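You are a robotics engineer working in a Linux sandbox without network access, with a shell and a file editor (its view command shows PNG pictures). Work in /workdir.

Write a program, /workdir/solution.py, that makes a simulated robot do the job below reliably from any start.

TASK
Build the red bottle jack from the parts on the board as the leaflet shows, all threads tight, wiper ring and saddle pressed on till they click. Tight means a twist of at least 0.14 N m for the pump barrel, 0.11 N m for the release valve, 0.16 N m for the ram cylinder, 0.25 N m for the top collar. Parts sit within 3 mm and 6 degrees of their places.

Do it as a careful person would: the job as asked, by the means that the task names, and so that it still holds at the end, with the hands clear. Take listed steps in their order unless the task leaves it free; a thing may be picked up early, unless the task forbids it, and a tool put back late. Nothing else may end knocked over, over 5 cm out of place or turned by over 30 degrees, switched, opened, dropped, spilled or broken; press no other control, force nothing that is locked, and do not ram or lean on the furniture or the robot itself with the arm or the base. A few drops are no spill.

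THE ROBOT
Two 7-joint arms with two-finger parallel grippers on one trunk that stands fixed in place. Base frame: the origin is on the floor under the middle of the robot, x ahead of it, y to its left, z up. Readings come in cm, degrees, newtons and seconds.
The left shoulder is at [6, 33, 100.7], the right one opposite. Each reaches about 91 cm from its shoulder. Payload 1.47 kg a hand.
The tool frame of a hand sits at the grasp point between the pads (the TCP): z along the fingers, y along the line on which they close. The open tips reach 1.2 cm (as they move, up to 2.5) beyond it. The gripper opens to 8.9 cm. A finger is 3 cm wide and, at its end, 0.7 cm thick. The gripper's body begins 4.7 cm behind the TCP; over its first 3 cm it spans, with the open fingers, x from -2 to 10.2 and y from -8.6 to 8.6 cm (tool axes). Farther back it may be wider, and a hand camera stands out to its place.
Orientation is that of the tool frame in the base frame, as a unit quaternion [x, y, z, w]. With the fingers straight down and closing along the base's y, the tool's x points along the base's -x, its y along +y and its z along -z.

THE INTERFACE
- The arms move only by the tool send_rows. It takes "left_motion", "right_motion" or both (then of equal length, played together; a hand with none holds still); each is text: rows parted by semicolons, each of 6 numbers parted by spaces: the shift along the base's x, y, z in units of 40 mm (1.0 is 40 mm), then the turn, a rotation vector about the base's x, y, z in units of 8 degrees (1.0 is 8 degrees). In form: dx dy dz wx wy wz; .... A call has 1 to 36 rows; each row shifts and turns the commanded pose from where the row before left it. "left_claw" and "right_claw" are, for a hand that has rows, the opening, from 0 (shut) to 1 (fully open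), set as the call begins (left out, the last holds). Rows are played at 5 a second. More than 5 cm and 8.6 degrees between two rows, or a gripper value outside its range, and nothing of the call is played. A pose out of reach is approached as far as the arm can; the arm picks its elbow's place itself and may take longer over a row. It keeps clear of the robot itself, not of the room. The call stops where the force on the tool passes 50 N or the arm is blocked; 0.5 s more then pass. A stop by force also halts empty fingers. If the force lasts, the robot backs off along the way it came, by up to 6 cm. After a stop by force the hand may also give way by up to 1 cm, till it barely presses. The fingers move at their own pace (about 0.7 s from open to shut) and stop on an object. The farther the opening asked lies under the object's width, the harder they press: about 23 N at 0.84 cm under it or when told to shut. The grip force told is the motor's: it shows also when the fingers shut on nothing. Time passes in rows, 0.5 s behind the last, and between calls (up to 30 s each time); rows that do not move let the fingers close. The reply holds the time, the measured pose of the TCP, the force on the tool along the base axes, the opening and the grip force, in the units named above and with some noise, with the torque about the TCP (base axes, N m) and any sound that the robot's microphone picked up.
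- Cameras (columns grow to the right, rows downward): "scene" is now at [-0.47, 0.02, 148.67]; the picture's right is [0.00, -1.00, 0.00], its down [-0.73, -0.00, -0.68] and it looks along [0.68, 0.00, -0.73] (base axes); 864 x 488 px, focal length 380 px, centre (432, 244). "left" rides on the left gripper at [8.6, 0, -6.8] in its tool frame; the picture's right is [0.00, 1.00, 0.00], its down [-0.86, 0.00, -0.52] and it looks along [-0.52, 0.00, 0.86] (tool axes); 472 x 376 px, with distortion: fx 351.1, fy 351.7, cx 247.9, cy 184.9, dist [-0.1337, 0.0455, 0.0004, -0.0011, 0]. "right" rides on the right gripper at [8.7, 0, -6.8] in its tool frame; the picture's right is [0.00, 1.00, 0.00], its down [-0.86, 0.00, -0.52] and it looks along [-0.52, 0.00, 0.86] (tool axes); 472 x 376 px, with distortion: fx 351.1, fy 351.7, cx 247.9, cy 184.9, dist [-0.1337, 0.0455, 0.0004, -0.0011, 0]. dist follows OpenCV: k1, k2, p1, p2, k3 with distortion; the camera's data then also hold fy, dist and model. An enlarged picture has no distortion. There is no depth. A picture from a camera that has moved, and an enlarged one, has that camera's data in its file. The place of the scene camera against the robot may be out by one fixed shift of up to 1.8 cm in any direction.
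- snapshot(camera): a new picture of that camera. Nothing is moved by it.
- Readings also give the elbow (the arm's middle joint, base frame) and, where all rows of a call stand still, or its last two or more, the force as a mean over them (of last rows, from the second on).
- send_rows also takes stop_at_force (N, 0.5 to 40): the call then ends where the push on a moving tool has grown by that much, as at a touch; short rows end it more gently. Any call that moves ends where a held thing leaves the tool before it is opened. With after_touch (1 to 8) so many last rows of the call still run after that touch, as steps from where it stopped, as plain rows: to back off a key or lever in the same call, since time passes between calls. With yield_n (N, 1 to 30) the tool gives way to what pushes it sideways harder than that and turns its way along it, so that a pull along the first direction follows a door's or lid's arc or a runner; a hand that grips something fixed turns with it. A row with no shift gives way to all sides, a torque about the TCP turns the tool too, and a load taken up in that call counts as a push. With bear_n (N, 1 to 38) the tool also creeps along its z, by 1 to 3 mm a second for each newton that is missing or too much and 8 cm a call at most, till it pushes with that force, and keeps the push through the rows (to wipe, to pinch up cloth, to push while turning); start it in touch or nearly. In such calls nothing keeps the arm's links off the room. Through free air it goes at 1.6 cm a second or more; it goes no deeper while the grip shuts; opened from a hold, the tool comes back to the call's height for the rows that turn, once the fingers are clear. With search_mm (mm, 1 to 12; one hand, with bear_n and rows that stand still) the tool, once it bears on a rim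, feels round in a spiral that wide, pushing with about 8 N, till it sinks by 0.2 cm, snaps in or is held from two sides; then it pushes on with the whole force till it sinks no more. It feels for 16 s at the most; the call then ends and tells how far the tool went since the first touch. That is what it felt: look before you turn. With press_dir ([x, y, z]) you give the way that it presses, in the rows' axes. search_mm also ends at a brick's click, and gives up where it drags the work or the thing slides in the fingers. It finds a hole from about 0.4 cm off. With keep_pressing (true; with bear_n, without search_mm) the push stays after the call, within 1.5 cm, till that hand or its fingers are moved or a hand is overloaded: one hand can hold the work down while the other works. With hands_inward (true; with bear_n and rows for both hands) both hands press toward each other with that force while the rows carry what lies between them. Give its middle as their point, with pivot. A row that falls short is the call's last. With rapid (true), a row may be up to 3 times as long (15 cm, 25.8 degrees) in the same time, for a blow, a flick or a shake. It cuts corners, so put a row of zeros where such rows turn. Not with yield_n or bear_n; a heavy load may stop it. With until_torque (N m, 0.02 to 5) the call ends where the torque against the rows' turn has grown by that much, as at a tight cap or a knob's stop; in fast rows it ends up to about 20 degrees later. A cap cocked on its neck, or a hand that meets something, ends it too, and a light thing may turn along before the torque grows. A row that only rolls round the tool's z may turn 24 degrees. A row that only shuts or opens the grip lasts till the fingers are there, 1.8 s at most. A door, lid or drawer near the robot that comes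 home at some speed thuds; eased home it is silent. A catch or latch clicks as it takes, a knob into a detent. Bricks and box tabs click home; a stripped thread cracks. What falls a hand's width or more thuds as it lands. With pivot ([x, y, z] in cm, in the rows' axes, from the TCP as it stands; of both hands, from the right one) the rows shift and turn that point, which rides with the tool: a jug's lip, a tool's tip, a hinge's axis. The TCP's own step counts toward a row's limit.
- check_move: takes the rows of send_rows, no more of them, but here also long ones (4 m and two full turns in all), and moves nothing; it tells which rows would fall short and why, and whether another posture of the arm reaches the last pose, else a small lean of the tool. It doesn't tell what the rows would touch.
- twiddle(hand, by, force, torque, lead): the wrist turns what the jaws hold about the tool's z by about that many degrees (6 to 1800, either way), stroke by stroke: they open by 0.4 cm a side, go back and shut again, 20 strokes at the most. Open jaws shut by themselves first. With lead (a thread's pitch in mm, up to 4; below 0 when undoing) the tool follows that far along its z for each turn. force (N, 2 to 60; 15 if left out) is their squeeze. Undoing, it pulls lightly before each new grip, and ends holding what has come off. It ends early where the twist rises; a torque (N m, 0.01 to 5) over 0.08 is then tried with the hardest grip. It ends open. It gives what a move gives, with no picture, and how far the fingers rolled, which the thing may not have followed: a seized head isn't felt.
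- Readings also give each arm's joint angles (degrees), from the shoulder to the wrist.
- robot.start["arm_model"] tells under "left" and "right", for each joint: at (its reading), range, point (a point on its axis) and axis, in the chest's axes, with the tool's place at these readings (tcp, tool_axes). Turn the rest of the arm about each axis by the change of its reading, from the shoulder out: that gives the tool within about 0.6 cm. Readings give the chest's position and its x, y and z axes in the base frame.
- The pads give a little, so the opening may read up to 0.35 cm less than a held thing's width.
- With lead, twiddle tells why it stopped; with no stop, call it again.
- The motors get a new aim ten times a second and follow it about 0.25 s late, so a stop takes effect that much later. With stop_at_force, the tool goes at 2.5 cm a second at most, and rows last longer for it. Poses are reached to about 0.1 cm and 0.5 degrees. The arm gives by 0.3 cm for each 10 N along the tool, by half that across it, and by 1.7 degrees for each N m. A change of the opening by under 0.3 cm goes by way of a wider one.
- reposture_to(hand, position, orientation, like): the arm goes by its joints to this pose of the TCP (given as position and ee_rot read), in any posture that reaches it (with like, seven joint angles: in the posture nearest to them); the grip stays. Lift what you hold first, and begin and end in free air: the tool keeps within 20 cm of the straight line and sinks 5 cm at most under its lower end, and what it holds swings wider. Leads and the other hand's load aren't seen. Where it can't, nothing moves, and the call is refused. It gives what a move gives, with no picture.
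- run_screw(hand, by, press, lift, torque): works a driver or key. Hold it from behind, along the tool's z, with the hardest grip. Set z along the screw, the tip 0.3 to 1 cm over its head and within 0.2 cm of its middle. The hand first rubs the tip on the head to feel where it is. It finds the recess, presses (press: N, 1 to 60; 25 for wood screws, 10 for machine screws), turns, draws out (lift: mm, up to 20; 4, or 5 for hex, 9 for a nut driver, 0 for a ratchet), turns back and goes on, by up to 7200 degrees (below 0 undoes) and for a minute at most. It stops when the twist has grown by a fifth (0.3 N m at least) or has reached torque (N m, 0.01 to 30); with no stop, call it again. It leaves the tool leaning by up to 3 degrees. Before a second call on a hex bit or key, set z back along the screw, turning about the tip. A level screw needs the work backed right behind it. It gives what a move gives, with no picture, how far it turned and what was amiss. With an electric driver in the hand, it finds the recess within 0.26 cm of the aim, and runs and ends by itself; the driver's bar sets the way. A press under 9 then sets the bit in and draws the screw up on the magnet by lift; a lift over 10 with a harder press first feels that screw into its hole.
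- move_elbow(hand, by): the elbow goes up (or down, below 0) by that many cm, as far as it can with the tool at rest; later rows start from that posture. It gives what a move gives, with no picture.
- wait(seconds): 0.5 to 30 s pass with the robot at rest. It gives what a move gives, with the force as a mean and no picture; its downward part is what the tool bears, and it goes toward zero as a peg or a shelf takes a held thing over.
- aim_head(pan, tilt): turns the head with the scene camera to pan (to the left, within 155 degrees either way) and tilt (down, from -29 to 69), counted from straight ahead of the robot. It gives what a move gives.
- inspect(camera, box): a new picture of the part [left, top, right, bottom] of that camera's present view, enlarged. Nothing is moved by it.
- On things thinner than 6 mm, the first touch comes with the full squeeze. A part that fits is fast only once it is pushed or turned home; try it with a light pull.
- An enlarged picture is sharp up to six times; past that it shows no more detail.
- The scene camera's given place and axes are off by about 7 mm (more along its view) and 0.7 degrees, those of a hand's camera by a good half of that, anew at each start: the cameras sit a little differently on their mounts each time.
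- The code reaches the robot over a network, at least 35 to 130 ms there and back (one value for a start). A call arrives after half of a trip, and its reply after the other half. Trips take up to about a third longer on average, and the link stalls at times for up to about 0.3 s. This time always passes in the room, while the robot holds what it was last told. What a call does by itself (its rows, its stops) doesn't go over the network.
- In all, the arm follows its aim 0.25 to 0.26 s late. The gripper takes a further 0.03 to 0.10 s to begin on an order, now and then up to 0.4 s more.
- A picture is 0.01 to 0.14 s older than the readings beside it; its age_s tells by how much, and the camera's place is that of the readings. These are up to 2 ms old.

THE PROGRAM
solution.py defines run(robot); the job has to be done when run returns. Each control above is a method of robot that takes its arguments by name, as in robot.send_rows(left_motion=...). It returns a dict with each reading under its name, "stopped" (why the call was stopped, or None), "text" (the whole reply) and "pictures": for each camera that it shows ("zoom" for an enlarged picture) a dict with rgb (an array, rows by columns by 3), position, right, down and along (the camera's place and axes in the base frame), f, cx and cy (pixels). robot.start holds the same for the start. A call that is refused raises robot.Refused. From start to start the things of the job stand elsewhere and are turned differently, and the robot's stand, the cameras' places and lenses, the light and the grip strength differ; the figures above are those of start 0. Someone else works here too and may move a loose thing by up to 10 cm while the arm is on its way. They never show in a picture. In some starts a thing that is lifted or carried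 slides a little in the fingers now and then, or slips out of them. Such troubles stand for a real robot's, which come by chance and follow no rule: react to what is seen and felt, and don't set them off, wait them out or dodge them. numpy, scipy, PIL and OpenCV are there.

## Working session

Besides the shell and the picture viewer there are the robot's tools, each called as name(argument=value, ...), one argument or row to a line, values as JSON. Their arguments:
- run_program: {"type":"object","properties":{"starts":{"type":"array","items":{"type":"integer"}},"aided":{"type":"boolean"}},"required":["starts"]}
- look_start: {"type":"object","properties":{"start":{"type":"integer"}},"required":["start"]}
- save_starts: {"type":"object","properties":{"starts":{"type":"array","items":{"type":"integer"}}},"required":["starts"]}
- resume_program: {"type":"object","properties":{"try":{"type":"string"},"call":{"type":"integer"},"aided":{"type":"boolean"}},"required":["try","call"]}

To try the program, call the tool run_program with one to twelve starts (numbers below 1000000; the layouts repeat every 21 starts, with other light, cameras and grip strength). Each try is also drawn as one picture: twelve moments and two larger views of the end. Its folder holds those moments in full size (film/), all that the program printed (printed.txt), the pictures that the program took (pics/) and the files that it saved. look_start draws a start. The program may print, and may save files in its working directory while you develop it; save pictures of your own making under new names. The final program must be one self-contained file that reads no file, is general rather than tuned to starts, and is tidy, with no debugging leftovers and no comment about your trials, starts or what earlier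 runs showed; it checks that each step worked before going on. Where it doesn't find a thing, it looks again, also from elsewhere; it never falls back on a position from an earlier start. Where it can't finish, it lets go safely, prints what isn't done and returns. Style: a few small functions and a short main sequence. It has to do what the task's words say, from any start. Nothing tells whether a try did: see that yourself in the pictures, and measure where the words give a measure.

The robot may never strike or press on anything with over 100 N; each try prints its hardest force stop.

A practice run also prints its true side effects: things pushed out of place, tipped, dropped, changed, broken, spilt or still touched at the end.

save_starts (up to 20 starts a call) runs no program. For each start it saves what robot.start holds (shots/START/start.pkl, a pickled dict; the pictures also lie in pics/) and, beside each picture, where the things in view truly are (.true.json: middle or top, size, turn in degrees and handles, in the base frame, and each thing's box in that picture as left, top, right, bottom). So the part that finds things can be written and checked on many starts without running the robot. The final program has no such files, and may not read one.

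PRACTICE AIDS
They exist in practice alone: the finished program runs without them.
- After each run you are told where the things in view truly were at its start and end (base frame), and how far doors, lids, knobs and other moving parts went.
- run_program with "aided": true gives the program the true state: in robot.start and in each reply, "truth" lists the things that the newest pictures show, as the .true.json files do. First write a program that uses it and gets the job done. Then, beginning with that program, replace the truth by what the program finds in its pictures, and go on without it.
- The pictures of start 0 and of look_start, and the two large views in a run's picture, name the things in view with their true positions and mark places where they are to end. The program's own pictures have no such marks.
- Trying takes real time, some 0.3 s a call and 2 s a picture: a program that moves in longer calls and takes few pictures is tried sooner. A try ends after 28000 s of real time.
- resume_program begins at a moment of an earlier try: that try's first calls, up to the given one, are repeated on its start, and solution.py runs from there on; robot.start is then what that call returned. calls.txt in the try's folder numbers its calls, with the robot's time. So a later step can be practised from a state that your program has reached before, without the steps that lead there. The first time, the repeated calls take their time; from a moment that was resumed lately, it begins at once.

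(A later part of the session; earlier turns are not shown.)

run_program(
  starts=[43,25,30,32,54,36,40],
  aided=true,
)

```text
start 43: the program ran to its end; ended at 2526 s after 1796 calls; force stops 0; side effects: none; picture: runs/022_start43/film.png
truly, at the start (base frame, cm): check valve middle [47.2, 12.8, 86.9], turned -2.0 degrees; pump plunger middle [63.0, -26.9, 90.1], turned 7.0 degrees; tank seal middle [54.0, 19.5, 88.9], turned -90.0 degrees; oil tank middle [61.6, 24.0, 92.2], turned 165.0 degrees; ram middle [63.0, -13.8, 94.5], turned -90.0 degrees; pump barrel middle [62.4, -31.6, 88.3], turned 41.0 degrees; release valve middle [53.5, 11.2, 89.4], turned -90.0 degrees; ram cylinder middle [76.2, 26.0, 91.6], turned 39.0 degrees; top collar middle [71.5, -11.8, 87.2], turned 5.0 degrees; wiper ring middle [52.7, 3.5, 89.0], turned -90.0 degrees; saddle middle [46.5, -9.4, 87.1], turned -145.0 degrees; vice jaw middle [45.7, -43.5, 93.0], slid to 0.0 (shut 0.0, open 8.0); vice screw bar middle [38.3, -43.5, 90.6], turned to 0.0 degrees (shut 0.0, open 200.0); jack board middle [58.5, -1.0, 87.7], turned -90.0 degrees; jack base middle [62.0, -1.0, 89.1], turned -90.0 degrees
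truly, at the end (base frame, cm): check valve middle [62.1, -6.1, 89.1], turned 107.0 degrees; pump plunger middle [62.0, -6.1, 93.9], turned -15.0 degrees; tank seal middle [62.0, -0.9, 89.7], turned 74.0 degrees; oil tank middle [62.1, -1.0, 94.8], turned 179.0 degrees; ram middle [62.0, -1.0, 96.5], turned 67.0 degrees; pump barrel middle [62.0, -6.2, 92.5], turned 75.0 degrees; release valve middle [62.1, 4.2, 90.3], turned -88.0 degrees; ram cylinder middle [62.0, -1.0, 95.0], turned 64.0 degrees; top collar middle [62.0, -1.0, 100.8], turned 12.0 degrees; wiper ring middle [62.0, -1.0, 102.5], turned -173.0 degrees; saddle middle [62.0, -1.0, 103.6], turned 0.0 degrees; vice jaw middle [45.7, -43.5, 93.0], slid to 0.0 (shut 0.0, open 8.0); vice screw bar middle [38.3, -43.5, 90.6], turned to 0.0 degrees (shut 0.0, open 200.0); jack leaflet middle [60.1, 53.1, 99.3], turned -89.0 degrees
truly, parts that move: vice jaw slides from 0 (shut) to 80 (open) mm: 0 at the start, 0 to 0 on the way, 0 at the end; vice screw bar turns from 0 (shut) to 200 (open) degrees: 0 at the start, 0 to 0 on the way, 0 at the end; tool drawer slides from 0 (shut) to 320 (open) mm: 0 at the start, 0 to 0 on the way, 0 at the end; rag drawer slides from 0 (shut) to 320 (open) mm: 0 at the start, 0 to 0 on the way, 0 at the end
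The check valve is fitted.
The pump barrel is fitted.
The pump plunger is fitted.
The release valve is fitted.
The ram cylinder is fitted.
The tank seal is fitted.
Trying again, as the left arm finds no way to its goal.
The oil tank is fitted.
The ram is fitted.
Trying again, as chaos.
The top collar slipped out of the fingers.
The top collar is fitted.
The wiper ring is fitted.
Stopped, as the saddle could not be fitted. Not fitted: saddle

start 25: the program ran to its end; ended at 2495 s after 1696 calls; force stops 0; side effects: none; picture: runs/022_start25/film.png
truly, at the start (base frame, cm): check valve middle [52.2, -23.9, 86.9], turned 24.0 degrees; pump plunger middle [77.2, -23.8, 88.7], turned -107.0 degrees; tank seal middle [59.0, 9.5, 88.9], turned -90.0 degrees; oil tank middle [70.4, 13.0, 92.2], turned 160.0 degrees; ram middle [68.0, -23.8, 94.5], turned -90.0 degrees; pump barrel middle [58.8, -18.3, 89.7], turned 180.0 degrees; release valve middle [58.5, 1.2, 89.4], turned -90.0 degrees; ram cylinder middle [52.0, 2.6, 91.6], turned -106.0 degrees; top collar middle [63.9, -38.2, 88.6], turned -47.0 degrees; wiper ring middle [57.7, -6.5, 89.0], turned -90.0 degrees; saddle middle [72.8, 1.9, 88.5], turned -48.0 degrees; vice screw bar middle [43.3, -53.5, 90.6], turned to 0.0 degrees (shut 0.0, open 200.0); vice jaw middle [50.8, -53.5, 93.0], slid to 0.0 (shut 0.0, open 8.0)
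truly, at the end (base frame, cm): pump plunger middle [66.9, -16.1, 93.9], turned -49.0 degrees; tank seal middle [66.9, -11.0, 89.7], turned 115.0 degrees; oil tank middle [66.9, -11.0, 94.8], turned 81.0 degrees; ram middle [66.9, -11.0, 96.5], turned 82.0 degrees; pump barrel middle [66.9, -16.1, 92.5], turned -128.0 degrees; release valve middle [67.0, -5.7, 90.3], turned -94.0 degrees; ram cylinder middle [66.9, -10.9, 95.0], turned -57.0 degrees; top collar middle [66.9, -10.9, 100.8], turned -99.0 degrees; wiper ring middle [66.9, -10.9, 102.6], turned 10.0 degrees; saddle middle [66.9, -10.9, 103.6], turned -46.0 degrees; vice screw bar middle [43.3, -53.5, 90.6], turned to 0.0 degrees (shut 0.0, open 200.0); vice jaw middle [50.8, -53.5, 93.0], slid to 0.0 (shut 0.0, open 8.0); jack leaflet middle [64.7, 41.3, 99.3], turned -89.0 degrees
truly, parts that move: vice screw bar turns from 0 (shut) to 200 (open) degrees: 0 at the start, 0 to 0 on the way, 0 at the end; vice jaw slides from 0 (shut) to 80 (open) mm: 0 at the start, 0 to 0 on the way, 0 at the end; rag drawer slides from 0 (shut) to 320 (open) mm: 0 at the start, 0 to 0 on the way, 0 at the end; tool drawer slides from 0 (shut) to 320 (open) mm: 0 at the start, 0 to 0 on the way, 0 at the end
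The check valve is fitted.
The pump barrel is fitted.
The pump plunger is fitted.
The release valve is fitted.
The ram cylinder is fitted.
The tank seal is fitted.
The oil tank is fitted.
Trying again, as chaos.
Looking for the ram.
Looking for the ram.
Looking for the ram.
The ram is fitted.
The top collar is fitted.
The wiper ring is fitted.
The saddle is fitted.

start 30: the program ran to its end; ended at 2073 s after 1439 calls; force stops 0; side effects: none; picture: runs/022_start30/film.png
truly, at the start (base frame, cm): check valve middle [51.7, 10.3, 86.7], turned 93.0 degrees; pump plunger middle [52.4, 1.4, 88.7], turned 142.0 degrees; tank seal middle [59.0, 24.5, 88.9], turned -90.0 degrees; oil tank middle [71.4, 25.9, 92.2], turned 122.0 degrees; ram middle [68.0, -8.8, 94.5], turned -90.0 degrees; pump barrel middle [76.8, -2.6, 88.3], turned -15.0 degrees; release valve middle [58.5, 16.2, 89.4], turned -90.0 degrees; ram cylinder middle [63.8, 30.5, 93.0], turned -107.0 degrees; top collar middle [71.1, -18.5, 88.6], turned -90.0 degrees; wiper ring middle [57.7, 8.5, 89.0], turned -90.0 degrees; saddle middle [63.8, -14.9, 88.5], turned -139.0 degrees; vice screw bar middle [43.3, -38.5, 90.6], turned to 0.0 degrees (shut 0.0, open 200.0); vice jaw middle [50.7, -38.5, 93.0], slid to 0.0 (shut 0.0, open 8.0); jack board middle [63.5, 4.0, 87.7], turned -90.0 degrees; jack base middle [67.0, 4.0, 89.1], turned -90.0 degrees
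truly, at the end (base frame, cm): pump plunger middle [66.9, -1.2, 93.9], turned 77.0 degrees; tank seal middle [67.0, 4.0, 89.7], turned 87.0 degrees; oil tank middle [66.9, 4.0, 94.8], turned -16.0 degrees; ram middle [66.9, 4.0, 96.5], turned -126.0 degrees; pump barrel middle [66.9, -1.2, 92.5], turned 18.0 degrees; release valve middle [67.0, 9.2, 90.3], turned 75.0 degrees; top collar middle [67.0, 4.0, 100.8], turned -97.0 degrees; wiper ring middle [67.0, 4.0, 102.5], turned -74.0 degrees; saddle middle [66.9, 4.0, 103.6], turned 179.0 degrees; vice jaw middle [50.7, -38.5, 93.0], slid to 0.0 (shut 0.0, open 8.0); vice screw bar middle [43.3, -38.5, 90.6], turned to 0.0 degrees (shut 0.0, open 200.0); jack leaflet middle [64.4, 59.4, 99.3], turned -88.0 degrees
truly, parts that move: vice screw bar turns from 0 (shut) to 200 (open) degrees: 0 at the start, 0 to 0 on the way, 0 at the end; vice jaw slides from 0 (shut) to 80 (open) mm: 0 at the start, 0 to 0 on the way, 0 at the end; rag drawer slides from 0 (shut) to 320 (open) mm: 0 at the start, 0 to 0 on the way, 0 at the end; tool drawer slides from 0 (shut) to 320 (open) mm: 0 at the start, 0 to 0 on the way, 0 at the end
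The check valve is fitted.
The pump barrel is fitted.
The pump plunger is fitted.
The release valve is fitted.
The ram cylinder is fitted.
The tank seal is fitted.
The oil tank is fitted.
The ram is fitted.
Trying again, as the top collar is no longer where it was.
Looking for the top collar.
The top collar is fitted.
Trying again, as chaos.
The wiper ring slipped out of the fingers.
Looking for the wiper ring.
The wiper ring is fitted.
The saddle is fitted.

start 32: the program ran to its end; ended at 1120 s after 848 calls; force stops 0; side effects: none; picture: runs/022_start32/film.png
truly, at the start (base frame, cm): check valve middle [42.0, 16.0, 86.9], turned 2.0 degrees; pump plunger middle [61.7, -10.9, 90.1], turned -23.0 degrees; tank seal middle [49.0, 19.5, 88.9], turned -90.0 degrees; oil tank middle [59.7, 26.0, 92.2], turned 81.0 degrees; ram middle [58.0, -13.8, 94.5], turned -90.0 degrees; pump barrel middle [41.6, 3.2, 88.3], turned 121.0 degrees; release valve middle [48.5, 11.2, 89.4], turned -90.0 degrees; ram cylinder middle [53.6, -15.0, 93.0], turned 16.0 degrees; top collar middle [60.6, -28.6, 88.6], turned -108.0 degrees; wiper ring middle [47.7, 3.5, 89.0], turned -90.0 degrees; saddle middle [66.4, -14.3, 87.1], turned 169.0 degrees; vice jaw middle [40.7, -43.5, 93.0], slid to 0.0 (shut 0.0, open 8.0); jack board middle [53.5, -1.0, 87.7], turned -90.0 degrees; jack base middle [57.0, -1.0, 89.1], turned -90.0 degrees; vice screw bar middle [33.3, -43.5, 90.6], turned to 0.0 degrees (shut 0.0, open 200.0)
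truly, at the end (base frame, cm): pump plunger middle [63.8, -12.0, 86.8], turned -17.0 degrees; tank seal middle [48.6, 19.3, 88.9], turned -92.0 degrees; oil tank middle [59.6, 25.4, 92.2], turned 79.0 degrees; ram middle [56.4, -14.3, 94.5], turned -81.0 degrees; pump barrel middle [55.7, -6.7, 92.5], turned -12.0 degrees; release valve middle [47.8, 11.1, 89.4], turned -92.0 degrees; ram cylinder middle [52.0, -15.3, 93.0], turned 14.0 degrees; top collar middle [58.6, -29.1, 88.6], turned -110.0 degrees; wiper ring middle [46.8, 3.4, 89.0], turned -92.0 degrees; saddle middle [66.4, -14.3, 87.1], turned 168.0 degrees; vice jaw middle [40.7, -43.5, 93.0], slid to 0.0 (shut 0.0, open 8.0); vice screw bar middle [33.3, -43.5, 90.6], turned to 0.0 degrees (shut 0.0, open 200.0); jack leaflet middle [53.9, 53.4, 99.3], turned -90.0 degrees
truly, parts that move: vice jaw slides from 0 (shut) to 80 (open) mm: 0 at the start, 0 to 0 on the way, 0 at the end; vice screw bar turns from 0 (shut) to 200 (open) degrees: 0 at the start, 0 to 0 on the way, 0 at the end; tool drawer slides from 0 (shut) to 320 (open) mm: 0 at the start, 0 to 0 on the way, 0 at the end; rag drawer slides from 0 (shut) to 320 (open) mm: 0 at the start, 0 to 0 on the way, 0 at the end
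Trying again, as the left arm did not get there (stopped in row 10 (left hand): the held thing left the tool; the commanded pose is now the measured one).
The check valve slipped out of the fingers.
Looking for the check valve.
The check valve is fitted.
The pump barrel is fitted.
Trying again, as chaos.
Looking for the pump plunger.
Stopped, as there is no room to take the pump plunger and fit it. Not fitted: pump plunger, release valve, ram cylinder, tank seal, oil tank, ram, top collar, wiper ring, saddle

start 54: the program ran to its end; ended at 2433 s after 1608 calls; force stops 0; side effects: none; picture: runs/022_start54/film.png
truly, at the start (base frame, cm): check valve middle [57.2, 4.2, 88.3], turned 27.0 degrees; pump plunger middle [53.5, -26.7, 86.8], turned 169.0 degrees; tank seal middle [59.0, 24.5, 88.9], turned -90.0 degrees; oil tank middle [70.8, 25.6, 92.2], turned -109.0 degrees; ram middle [68.0, -8.8, 94.5], turned -90.0 degrees; pump barrel middle [66.4, -28.5, 87.1], turned 176.0 degrees; release valve middle [58.5, 16.2, 89.4], turned -90.0 degrees; ram cylinder middle [62.7, 31.0, 93.0], turned 38.0 degrees; top collar middle [63.9, -16.5, 88.6], turned -173.0 degrees; wiper ring middle [57.7, 8.5, 89.0], turned -90.0 degrees; saddle middle [75.7, -15.2, 87.1], turned 88.0 degrees; vice screw bar middle [43.3, -38.5, 90.6], turned to 0.0 degrees (shut 0.0, open 200.0); vice jaw middle [50.7, -38.5, 93.0], slid to 0.0 (shut 0.0, open 8.0); jack board middle [63.5, 4.0, 87.7], turned -90.0 degrees; jack base middle [67.0, 4.0, 89.1], turned -90.0 degrees
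truly, at the end (base frame, cm): pump plunger middle [67.0, -1.2, 93.9], turned -149.0 degrees; tank seal middle [67.1, 4.1, 89.7], turned 89.0 degrees; oil tank middle [67.0, 4.0, 94.8], turned 109.0 degrees; ram middle [67.1, 4.0, 96.5], turned -84.0 degrees; pump barrel middle [67.0, -1.2, 92.5], turned -36.0 degrees; release valve middle [67.1, 9.2, 90.3], turned -92.0 degrees; ram cylinder middle [67.1, 4.0, 95.0], turned -62.0 degrees; top collar middle [67.1, 4.0, 100.8], turned -158.0 degrees; wiper ring middle [67.1, 4.0, 102.6], turned -35.0 degrees; saddle middle [67.1, 4.0, 103.6], turned 174.0 degrees; vice jaw middle [50.7, -38.5, 93.0], slid to 0.0 (shut 0.0, open 8.0); vice screw bar middle [43.3, -38.5, 90.6], turned to 0.0 degrees (shut 0.0, open 200.0); jack leaflet middle [63.5, 57.9, 99.3], turned -86.0 degrees
truly, parts that move: vice screw bar turns from 0 (shut) to 200 (open) degrees: 0 at the start, 0 to 0 on the way, 0 at the end; vice jaw slides from 0 (shut) to 80 (open) mm: 0 at the start, 0 to 0 on the way, 0 at the end; rag drawer slides from 0 (shut) to 320 (open) mm: 0 at the start, 0 to 0 on the way, 0 at the end; tool drawer slides from 0 (shut) to 320 (open) mm: 0 at the start, 0 to 0 on the way, 0 at the end
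The check valve is fitted.
Trying again, as the pump barrel is not in the fingers as it should be.
The pump barrel slipped out of the fingers.
Looking for the pump barrel.
The pump barrel is fitted.
Trying again, as the fingers met something beside the pump plunger.
The pump plunger is fitted.
Trying again, as chaos.
The release valve slipped out of the fingers.
The release valve is fitted.
The ram cylinder is fitted.
The tank seal is fitted.
The oil tank is fitted.
The ram is fitted.
The top collar is fitted.
The wiper ring is fitted.
The saddle is fitted.

start 36: the program ran to its end; ended at 1586 s after 1111 calls; force stops 0; side effects: none; picture: runs/022_start36/film.png
truly, at the start (base frame, cm): check valve middle [46.1, 0.7, 86.9], turned 48.0 degrees; pump plunger middle [48.3, -25.0, 88.7], turned -165.0 degrees; tank seal middle [54.0, 24.5, 88.9], turned -90.0 degrees; oil tank middle [66.0, 22.7, 92.2], turned -172.0 degrees; ram middle [63.0, -8.8, 94.5], turned -90.0 degrees; pump barrel middle [56.2, -8.0, 89.7], turned 38.0 degrees; release valve middle [53.5, 16.2, 89.4], turned -90.0 degrees; ram cylinder middle [58.8, 18.0, 93.0], turned 37.0 degrees; top collar middle [68.6, -23.7, 88.2], turned -95.0 degrees; wiper ring middle [52.7, 8.5, 89.0], turned -90.0 degrees; saddle middle [60.7, -23.7, 88.5], turned -40.0 degrees; vice jaw middle [45.7, -38.5, 93.0], slid to 0.0 (shut 0.0, open 8.0); vice screw bar middle [38.3, -38.5, 90.6], turned to 0.0 degrees (shut 0.0, open 200.0); jack board middle [58.5, 4.0, 87.7], turned -90.0 degrees; jack base middle [62.0, 4.0, 89.1], turned -90.0 degrees
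truly, at the end (base frame, cm): check valve middle [62.1, -1.3, 89.1], turned -36.0 degrees; pump plunger middle [62.0, -1.3, 93.9], turned -130.0 degrees; tank seal middle [62.1, 3.9, 89.7], turned 75.0 degrees; oil tank middle [62.1, 3.9, 94.8], turned -81.0 degrees; ram middle [62.1, 3.9, 96.5], turned -138.0 degrees; pump barrel middle [62.0, -1.3, 92.5], turned 83.0 degrees; release valve middle [62.2, 9.1, 90.3], turned -95.0 degrees; ram cylinder middle [62.1, 3.9, 95.0], turned 152.0 degrees; top collar middle [62.1, 3.9, 100.8], turned -12.0 degrees; wiper ring middle [62.1, 3.9, 102.6], turned 175.0 degrees; saddle middle [62.1, 3.9, 103.6], turned -46.0 degrees; vice jaw middle [45.7, -38.5, 93.0], slid to 0.0 (shut 0.0, open 8.0); vice screw bar middle [38.3, -38.5, 90.6], turned to 0.0 degrees (shut 0.0, open 200.0); jack leaflet middle [56.7, 58.4, 99.3], turned -90.0 degrees
truly, parts that move: vice jaw slides from 0 (shut) to 80 (open) mm: 0 at the start, 0 to 0 on the way, 0 at the end; vice screw bar turns from 0 (shut) to 200 (open) degrees: 0 at the start, 0 to 0 on the way, 0 at the end; rag drawer slides from 0 (shut) to 320 (open) mm: 0 at the start, 0 to 0 on the way, 0 at the end; tool drawer slides from 0 (shut) to 320 (open) mm: 0 at the start, 0 to 0 on the way, 0 at the end
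The check valve is fitted.
The pump barrel is fitted.
The pump plunger is fitted.
The release valve is fitted.
Trying again, as chaos.
The ram cylinder slipped out of the fingers.
The ram cylinder is fitted.
The tank seal is fitted.
The oil tank is fitted.
The ram is fitted.
The top collar is fitted.
The wiper ring is fitted.
The saddle is fitted.

start 40: the program ran to its end; ended at 1660 s after 1173 calls; force stops 0; side effects: none; picture: runs/022_start40/film.png
truly, at the start (base frame, cm): check valve middle [70.5, -22.8, 88.3], turned 1.0 degrees; pump plunger middle [61.8, -18.6, 90.1], turned -15.0 degrees; tank seal middle [59.0, 24.5, 88.9], turned -90.0 degrees; oil tank middle [81.0, 26.1, 88.7], turned -100.0 degrees; ram middle [68.0, -8.8, 94.5], turned -90.0 degrees; pump barrel middle [59.4, -23.0, 89.7], turned 10.0 degrees; release valve middle [58.5, 16.2, 89.4], turned -90.0 degrees; ram cylinder middle [51.8, 28.0, 91.6], turned 79.0 degrees; top collar middle [59.2, -8.6, 88.6], turned -96.0 degrees; wiper ring middle [57.7, 8.5, 89.0], turned -90.0 degrees; saddle middle [56.2, 1.7, 88.5], turned -113.0 degrees; jack leaflet middle [64.0, 58.1, 99.3], turned -89.0 degrees; vice screw bar middle [43.3, -38.5, 90.6], turned to 0.0 degrees (shut 0.0, open 200.0); vice jaw middle [50.7, -38.5, 93.0], slid to 0.0 (shut 0.0, open 8.0); stone cover middle [57.5, 96.7, 97.5], turned to 0.0 degrees (shut 0.0, open 85.0)
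truly, at the end (base frame, cm): pump plunger middle [67.0, -1.3, 93.9], turned -76.0 degrees; tank seal middle [67.0, 4.0, 89.7], turned 116.0 degrees; oil tank middle [67.0, 3.9, 94.8], turned 158.0 degrees; ram middle [67.1, 3.9, 96.5], turned -82.0 degrees; pump barrel middle [67.0, -1.3, 92.5], turned 47.0 degrees; release valve middle [67.1, 9.1, 90.3], turned 90.0 degrees; ram cylinder middle [67.1, 3.9, 95.0], turned -164.0 degrees; top collar middle [67.1, 3.9, 100.8], turned -125.0 degrees; wiper ring middle [67.1, 3.9, 102.6], turned -180.0 degrees; saddle middle [67.1, 3.9, 103.6], turned -50.0 degrees; vice jaw middle [50.7, -38.5, 93.0], slid to 0.0 (shut 0.0, open 8.0); vice screw bar middle [43.3, -38.5, 90.6], turned to 0.0 degrees (shut 0.0, open 200.0); jack leaflet middle [64.0, 58.1, 99.3], turned -89.0 degrees
truly, parts that move: vice screw bar turns from 0 (shut) to 200 (open) degrees: 0 at the start, 0 to 0 on the way, 0 at the end; vice jaw slides from 0 (shut) to 80 (open) mm: 0 at the start, 0 to 0 on the way, 0 at the end; stone cover turns from 0 (shut) to 85 (open) degrees: 0 at the start, 0 to 0 on the way, 0 at the end; rag drawer slides from 0 (shut) to 320 (open) mm: 0 at the start, 0 to 0 on the way, 0 at the end; tool drawer slides from 0 (shut) to 320 (open) mm: 0 at the start, 0 to 0 on the way, 0 at the end
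The check valve is fitted.
The pump barrel is fitted.
The pump plunger is fitted.
The release valve is fitted.
The ram cylinder is fitted.
Trying again, as chaos.
The tank seal slipped out of the fingers.
The tank seal is fitted.
The oil tank is fitted.
The ram is fitted.
The top collar is fitted.
The wiper ring is fitted.
The saddle is fitted.
```

```bash
cd /workdir/runs; grep -h "pull" 022_*/trace.txt | cut -c7-20 | tr '\n' ';'; echo; echo 43; grep -A32 "STATE 10" 022_start43/trace.txt | cut -c1-130; echo 25; grep -A60 "CHAOS" 022_start25/trace.txt | cut -c1-110 | grep -v "tipped\|around" | head -30; echo 32; sed -n '/STATE 0/,$p' 022_start32/trace.txt | grep -v "examine\|around" | cut -c1-140
```

```text
True 0.0;True 0.01;True 0.01;True 0.0;True 0.0;True 0.01;True 0.0;True 0.01;True 0.0;True 0.0;True 0.04;True 0.0;True 0.01;True 0.01;True 0.01;True 0.01;True 0.02;True 0.0;True 0.0;True 0.0;True 0.0;True 0.01;True 0.03;True 0.0;True 0.0;True 0.0;True 0.02;True 0.0;True 0.0;True 0.01;True 0.01;True 0.01;True 0.0;True 0.0;True 0.01;True 0.0;True 0.0;True 0.0;True -0.01;True 0.01;True 0.0;True 0.01;True 0.0;True 0.0;False 0.01;True 0.01;True 0.0;False 0.01;True 0.0;True 0.0;False -0.01;True 0.01;True 0.0;True 0.0;True 0.0;True 0.0;True 0.04;True 0.0;True -0.01;True 0.0;
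43
STATE 10 call 1126 t 1624.9 cpu 132s rss 445MB
 #56 still slr 1.07 tilt 0.0 ERR [-0. -0.04 0.05] 0
saddle right pitch -10.0 w 3.0 2.74 True t 1624.9 call 1129
 #57 take slr 0.97 [ 0. -0.02 0. ] tilt 0.0 ERR [ 0.02 -0.05 0.05] 0
 shut 2.94 [-0.8 -0.7 -0.5] 27.7
 #58 held slr 0.64 [ 0.03 0.01 -0.29] -0.0 tilt 0.03 ERR [-0.02 -0.04 0.12] 1
 entered False [ 0.07 -0.05 15.74] [ 0.9 0.4 -0.9]
 lowered [ 0.06 0. 15.17] [-1. -0.7 2.2] TRUE [ 0.12 0.03 15.05] 1 -120.0
 press 8 [ 0.05 0.03 15.08] [-0.3 -0.6 6.2] []
 press 12 [ 0.06 0.03 15.07] [-0.6 -0.9 10.2] []
 SOUND 1167 ['heard: pop']
 press 16 [ 0.1 0.04 15.07] [-3.6 -2.9 15.8] ['heard: pop']
 press 20 [ 0.16 0.07 15.03] [-3.4 -2.6 18.4] []
 #59 still slr 1.15 tilt 0.0 ERR [-0.02 -0.01 -0. ] 0
saddle right pitch -10.0 w 3.0 2.75 True t 1693.8 call 1178
 #60 take slr 1.17 [-0.06 -0.06 0. ] tilt 1.27 ERR [-0.05 -0.02 -0.02] 0
 shut 3.01 [ 0.4 -0.1 -0.3] 27.0
 #61 held slr 0.62 [0. 0. 0.] -0.0 tilt 0.46 ERR [ 0.05 -0.07 0.05] 0
 entered True [ 0. -0.02 16.17] [ 2.5 -0.6 -4.4]
 searched [ 0.04 0.07 15.05] [-0.2 -0.3 -0.4] ['the right tool went since the first touch: [0.11, 0.1, 0.0]', 'stopped in row 10 (
 lowered [ 0.04 0.07 15.05] [-0.2 -0.3 -0.4] TRUE [ 0.12 0.03 15.05] 0 -149.0
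 press 8 [ 0.05 0.08 15.05] [-1. -0.1 3.5] []
 press 12 [ 0.08 0.08 15.05] [-0.9 -0.7 7.1] []
 press 16 [ 0.09 0.09 15.04] [-2.3 -2. 11.5] []
 press 20 [ 0.12 0.11 15.03] [-3.1 -2.7 15.1] []
 #62 still slr 1.12 tilt 0.0 ERR [0.01 0.02 0.02] 0
saddle right pitch -10.0 w 3.0 2.75 True t 1746.1 call 1215
 #63 take slr 1.18 [-0.13 -0.06 0. ] tilt 0.67 ERR [-0.04 0.01 -0.02] 0
 shut 3.02 [-0.3 0.5 1.4] 27.0
 #64 held slr 0.62 [0. 0. 0.] -0.0 tilt 0.17 ERR [ 0. -0.02 0.12] 0
 entered False [-0.03 -0.03 15.7 ] [ 0.1 1.7 -5.4]
 lowered [ 0.03 -0.04 15.13] [-0.3 3.4 -2.9] TRUE [ 0.02 -0.07 15.05] 0 -150.0
 press 8 [ 0.04 -0.04 15.12] [-0.7 2.3 4.2] []
25
 CHAOS topple ram [ -8.19 -14.36 2.66]
TROUBLE chaos call 789
 #43 held slr 0.29 [-0. 0.3 -2.44] 2.22 tilt 19.94 ERR [-0.07 0.02 -0.26] 13
 #44 still slr 0.22 tilt 0.0 ERR [-4.66 -1.19 3.95] 75
 #45 examine slr 0.25 tilt 0.0 ERR [-4.68 -1.19 3.97] 75
 #48 examine slr 1.18 tilt 0.0 ERR [-0.07 0.05 -0.12] 0
 #49 examine slr 0.21 tilt 180.0 ERR [ 7.46 25.68 3.83] 75
 #52 examine slr 0.35 tilt 0.0 ERR [ 0.71 13.49 15.83] 75
REPOSTURE [-152.8 50.5 147.5 121. -3.7 82.4 135. ] [-50.2 -36.2 8.2 117.6 34.9 95.7 96.7]
 #55 examine slr 0.31 tilt 128.31 ERR [ 2.84 -0.03 2.26] 75
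 #58 examine slr 1.2 tilt 0.0 ERR [-0.04 0.07 0. ] 0
 #59 examine slr 0.59 tilt 52.09 ERR [ 5.31 13.37 -1.18] 0
 #62 examine slr 0.49 tilt 37.3 ERR [10.77 -9.25 -1.1 ] 0
 #65 examine slr 0.52 tilt 80.44 ERR [10.97 -9.71 -1.15] 0
 #68 still slr 0.66 tilt 74.86 ERR [3.74 0.79 0.96] 75
 #69 examine slr 0.65 tilt 74.66 ERR [3.87 0.82 1. ] 75
 #72 examine slr 1.19 tilt 0.0 ERR [-0.08 0.05 -0.12] 0
 #73 examine slr 1.08 tilt 74.93 ERR [-0.01 0.02 -0.09] 75
 #75 examine slr 1.21 tilt 180.0 ERR [-0.07 0.07 0.02] 0
 #76 examine slr 1.1 tilt 0.0 ERR [-0.04 0.08 -0. ] 0
 #77 still slr 1.0 tilt 74.94 ERR [-0.01 0.01 -0.1 ] 75
ram right pitch -80.0 w 2.2 8.11 True t 1759.6 call 1220
 #78 take slr 1.05 [-0.01 -0.02 0. ] tilt 74.82 ERR [-0.09 0. -0.07] 75
 shut 2.22 [-0.1 -1.7 0.2] 28.1
 #79 held slr 0.35 [ 0.07 -0.39 -0.02] -0.0 tilt 0.16 ERR [ 0.31 -1.57 -0.15] 15
 entered False [ 0.05 0.07 12.56] [-0.1 -0.4 -3.9]
 pushed [ 0.07 0.05 11.82] [ 0.8 -0.2 4.2] ['the right tool went since the first touch: [0.05, -0.02, -0.2]']
 lowered [ 0.07 0.05 11.82] [ 0.8 -0.2 4.2] TRUE [-0.31 1.54 12.05] 16 -17.0
 SOUND 1252 ['heard: thud']
 #80 seated slr 0.36 [ 0. 0.07 10.28] tilt 0.0 ERR [-10.19 16.43 19.63] 90
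32
STATE 0 call 137 t 129.4 cpu 75s rss 443MB
 #12 still slr 1.28 tilt 0.0 ERR [ 0.01 -0.05 0.04] 0
check valve left pitch -0.0 w 1.48 3.08 True t 129.4 call 140
 #13 take slr 1.21 [0.02 0.03 0. ] tilt 0.0 ERR [ 0.03 -0.02 0.06] 0
 shut 1.48 [-0.8 -0.4 -0.7] 28.3
TROUBLE the left arm did not get there (stopped in row 10 (left hand): the held thing left the tool; the commanded pose is now the measured 
 #14 still slr 0.22 tilt 0.0 ERR [-6.11 16.96 -1.44] 90
 #17 tipped slrlll 0.18 tilt 0.0 ERR [-6. 17.34 -1.57] 90
 #30 still slr 1.23 tilt 90.0 ERR [-0.01 -0.03 -0.03] 90
check valve right pitch -80.0 w 1.48 7.26 True t 414.9 call 336
 #31 take slr 1.22 [-0.02 -0. 0. ] tilt 90.0 ERR [ 0.03 -0.01 -0.05] 90
 shut 1.48 [0.9 0.7 0.4] 28.0
 #32 held slr 0.48 [0. 0. 0.] -0.0 tilt 0.21 ERR [-0.06 0. 0.05] 0
 entered False [-0.08 -5.23 3.79] [-0.8 0.4 -1.3]
 lowered [-0.08 -5.23 3.79] [-0.8 0.4 -1.3] TRUE [-0.03 -5.27 3.74] 0 -141.0
 #33 seated slr 1.07 [0.01 0. 0.06] tilt 0.0 ERR [ 0.04 -0.03 0.01] 0
STATE 1 call 378 t 490.3 cpu 146s rss 469MB
 #34 still slr 1.16 tilt 0.0 ERR [ 0.01 -0.05 -0.04] 0
pump barrel right pitch 10.0 w 2.06 3.25 True t 490.3 call 381
 #35 take slr 0.98 [0.01 0.02 0. ] tilt 0.0 ERR [ 0.02 -0.03 -0.04] 0
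 shut 2.09 [ 0.2 -0.4 0. ] 27.6
 #36 held slr 0.67 [0. 0. 0.] 0.0 tilt 0.05 ERR [-0.05 0.05 -0.06] 0
 entered True [-0.04 -5.19 3.3 ] [-0.6 0.8 0.3]
 searched [-0.04 -5.24 3.27] [-0.1 0.3 0.1] ['the right tool went since the first touch: [-0.05, -0.04, -0.03]', 'stopped in row 10 (right h
 lowered [-0.04 -5.24 3.27] [-0.1 0.3 0.1] TRUE [-0.03 -5.27 3.34] 0 5.0
 pull True 0.02
 stroke 150 150.09 False [ 0.01 -5.25 3.19] 2.09 [-0.21 -3. 3.9 ] TRUE [-0.03 -5.27 3.24] 0 -141.0
 pull True 0.0
 stroke 150 299.86 False [ 0.02 -5.24 3.14] 2.06 [-2.5 -1.49 5.2 ] TRUE [-0.03 -5.27 3.14] 0 69.0
 stroke 150 449.68 False [ 0.1 -5.21 3.09] 2.08 [-1.1 -1.5 4.3] TRUE [-0.03 -5.27 3.14] 0 -80.0
 stroke 150 599.55 False [-0.02 -5.24 3.11] 2.09 [-1.6 -0.5 6. ] TRUE [-0.03 -5.27 3.04] 0 130.0
 stroke 150 749.53 False [ 0. -5.23 2.98] 1.99 [-4.91 -2.99 7.5 ] TRUE [-0.03 -5.27 3.04] 0 -23.0
 stroke 150 899.48 False [ 0.05 -5.23 2.91] 2.01 [-1.5 -1.8 8.1] TRUE [-0.03 -5.27 2.94] 0 -171.0
 stroke 150 1049.67 False [-0.03 -5.21 2.84] 2.0 [-0.81 -3. 4.6 ] TRUE [-0.03 -5.17 2.84] 0 45.0
 stroke 150 1104.06 True [ 0.03 -5.22 2.81] 1.99 [ 0.9 0.7 -0.2] TRUE [ 0.07 -5.17 2.84] 0 -3.0
 tighten [0.15 0.21 0.2 0.27] [-0.3 0.4 -0.5]
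 #37 seated slr 1.24 [ 0.02 -0.05 0.03] tilt 0.0 ERR [ 0.05 -0.08 -0.04] 0
STATE 2 call 516 t 690.7 cpu 153s rss 469MB
 #38 still slr 1.0 tilt 0.0 ERR [ 0.03 -0.02 0.03] 0
pump plunger right pitch -10.0 w 1.66 2.28 True t 690.7 call 519
 #39 take slr 0.96 [ 0.03 -0.01 -0. ] tilt 0.0 ERR [ 0.04 -0.04 0.04] 0
 shut 1.64 [1. 0.5 0.9] 27.9
 CHAOS topple pump plunger [ 0.18 -12.83 2.76]
TROUBLE chaos call 537
 #40 held slr 0.32 [ 0.11 0.76 -0.55] -13.92 tilt 21.96 ERR [ 0.1 -0.14 -0.02] 20
PARK TROUBLE 550
REPOSTURE [ 7.6 45.7 29. 45.1 -19. 118. 127.9] [-29.8 -39.4 -0.9 120.2 29.5 97.2 95.9]
 #41 still slr -0.08 tilt 180.0 ERR [-4.37 -2.03 8.2 ] 85
 #44 tipped slrrrr 0.23 tilt 0.0
 #51 tipped slrrrr 0.51 tilt 180.0
REPOSTURE [-152.3 52.3 150.8 122.4 0.6 86.6 127.9] [-29.8 -39.4 -0.9 120.2 29.5 97.2 95.9]
 #54 tipped slrrrr 0.26 tilt 0.0
 #64 tipped slrrrr 0.58 tilt 10.08
 #67 tipped slrrrr 0.49 tilt 58.58
 #68 still slr 0.72 tilt 84.63 ERR [ 0.12 -0.09 -0.07] 85
END 1120.0 2 cpu 243s rss 469MB
```

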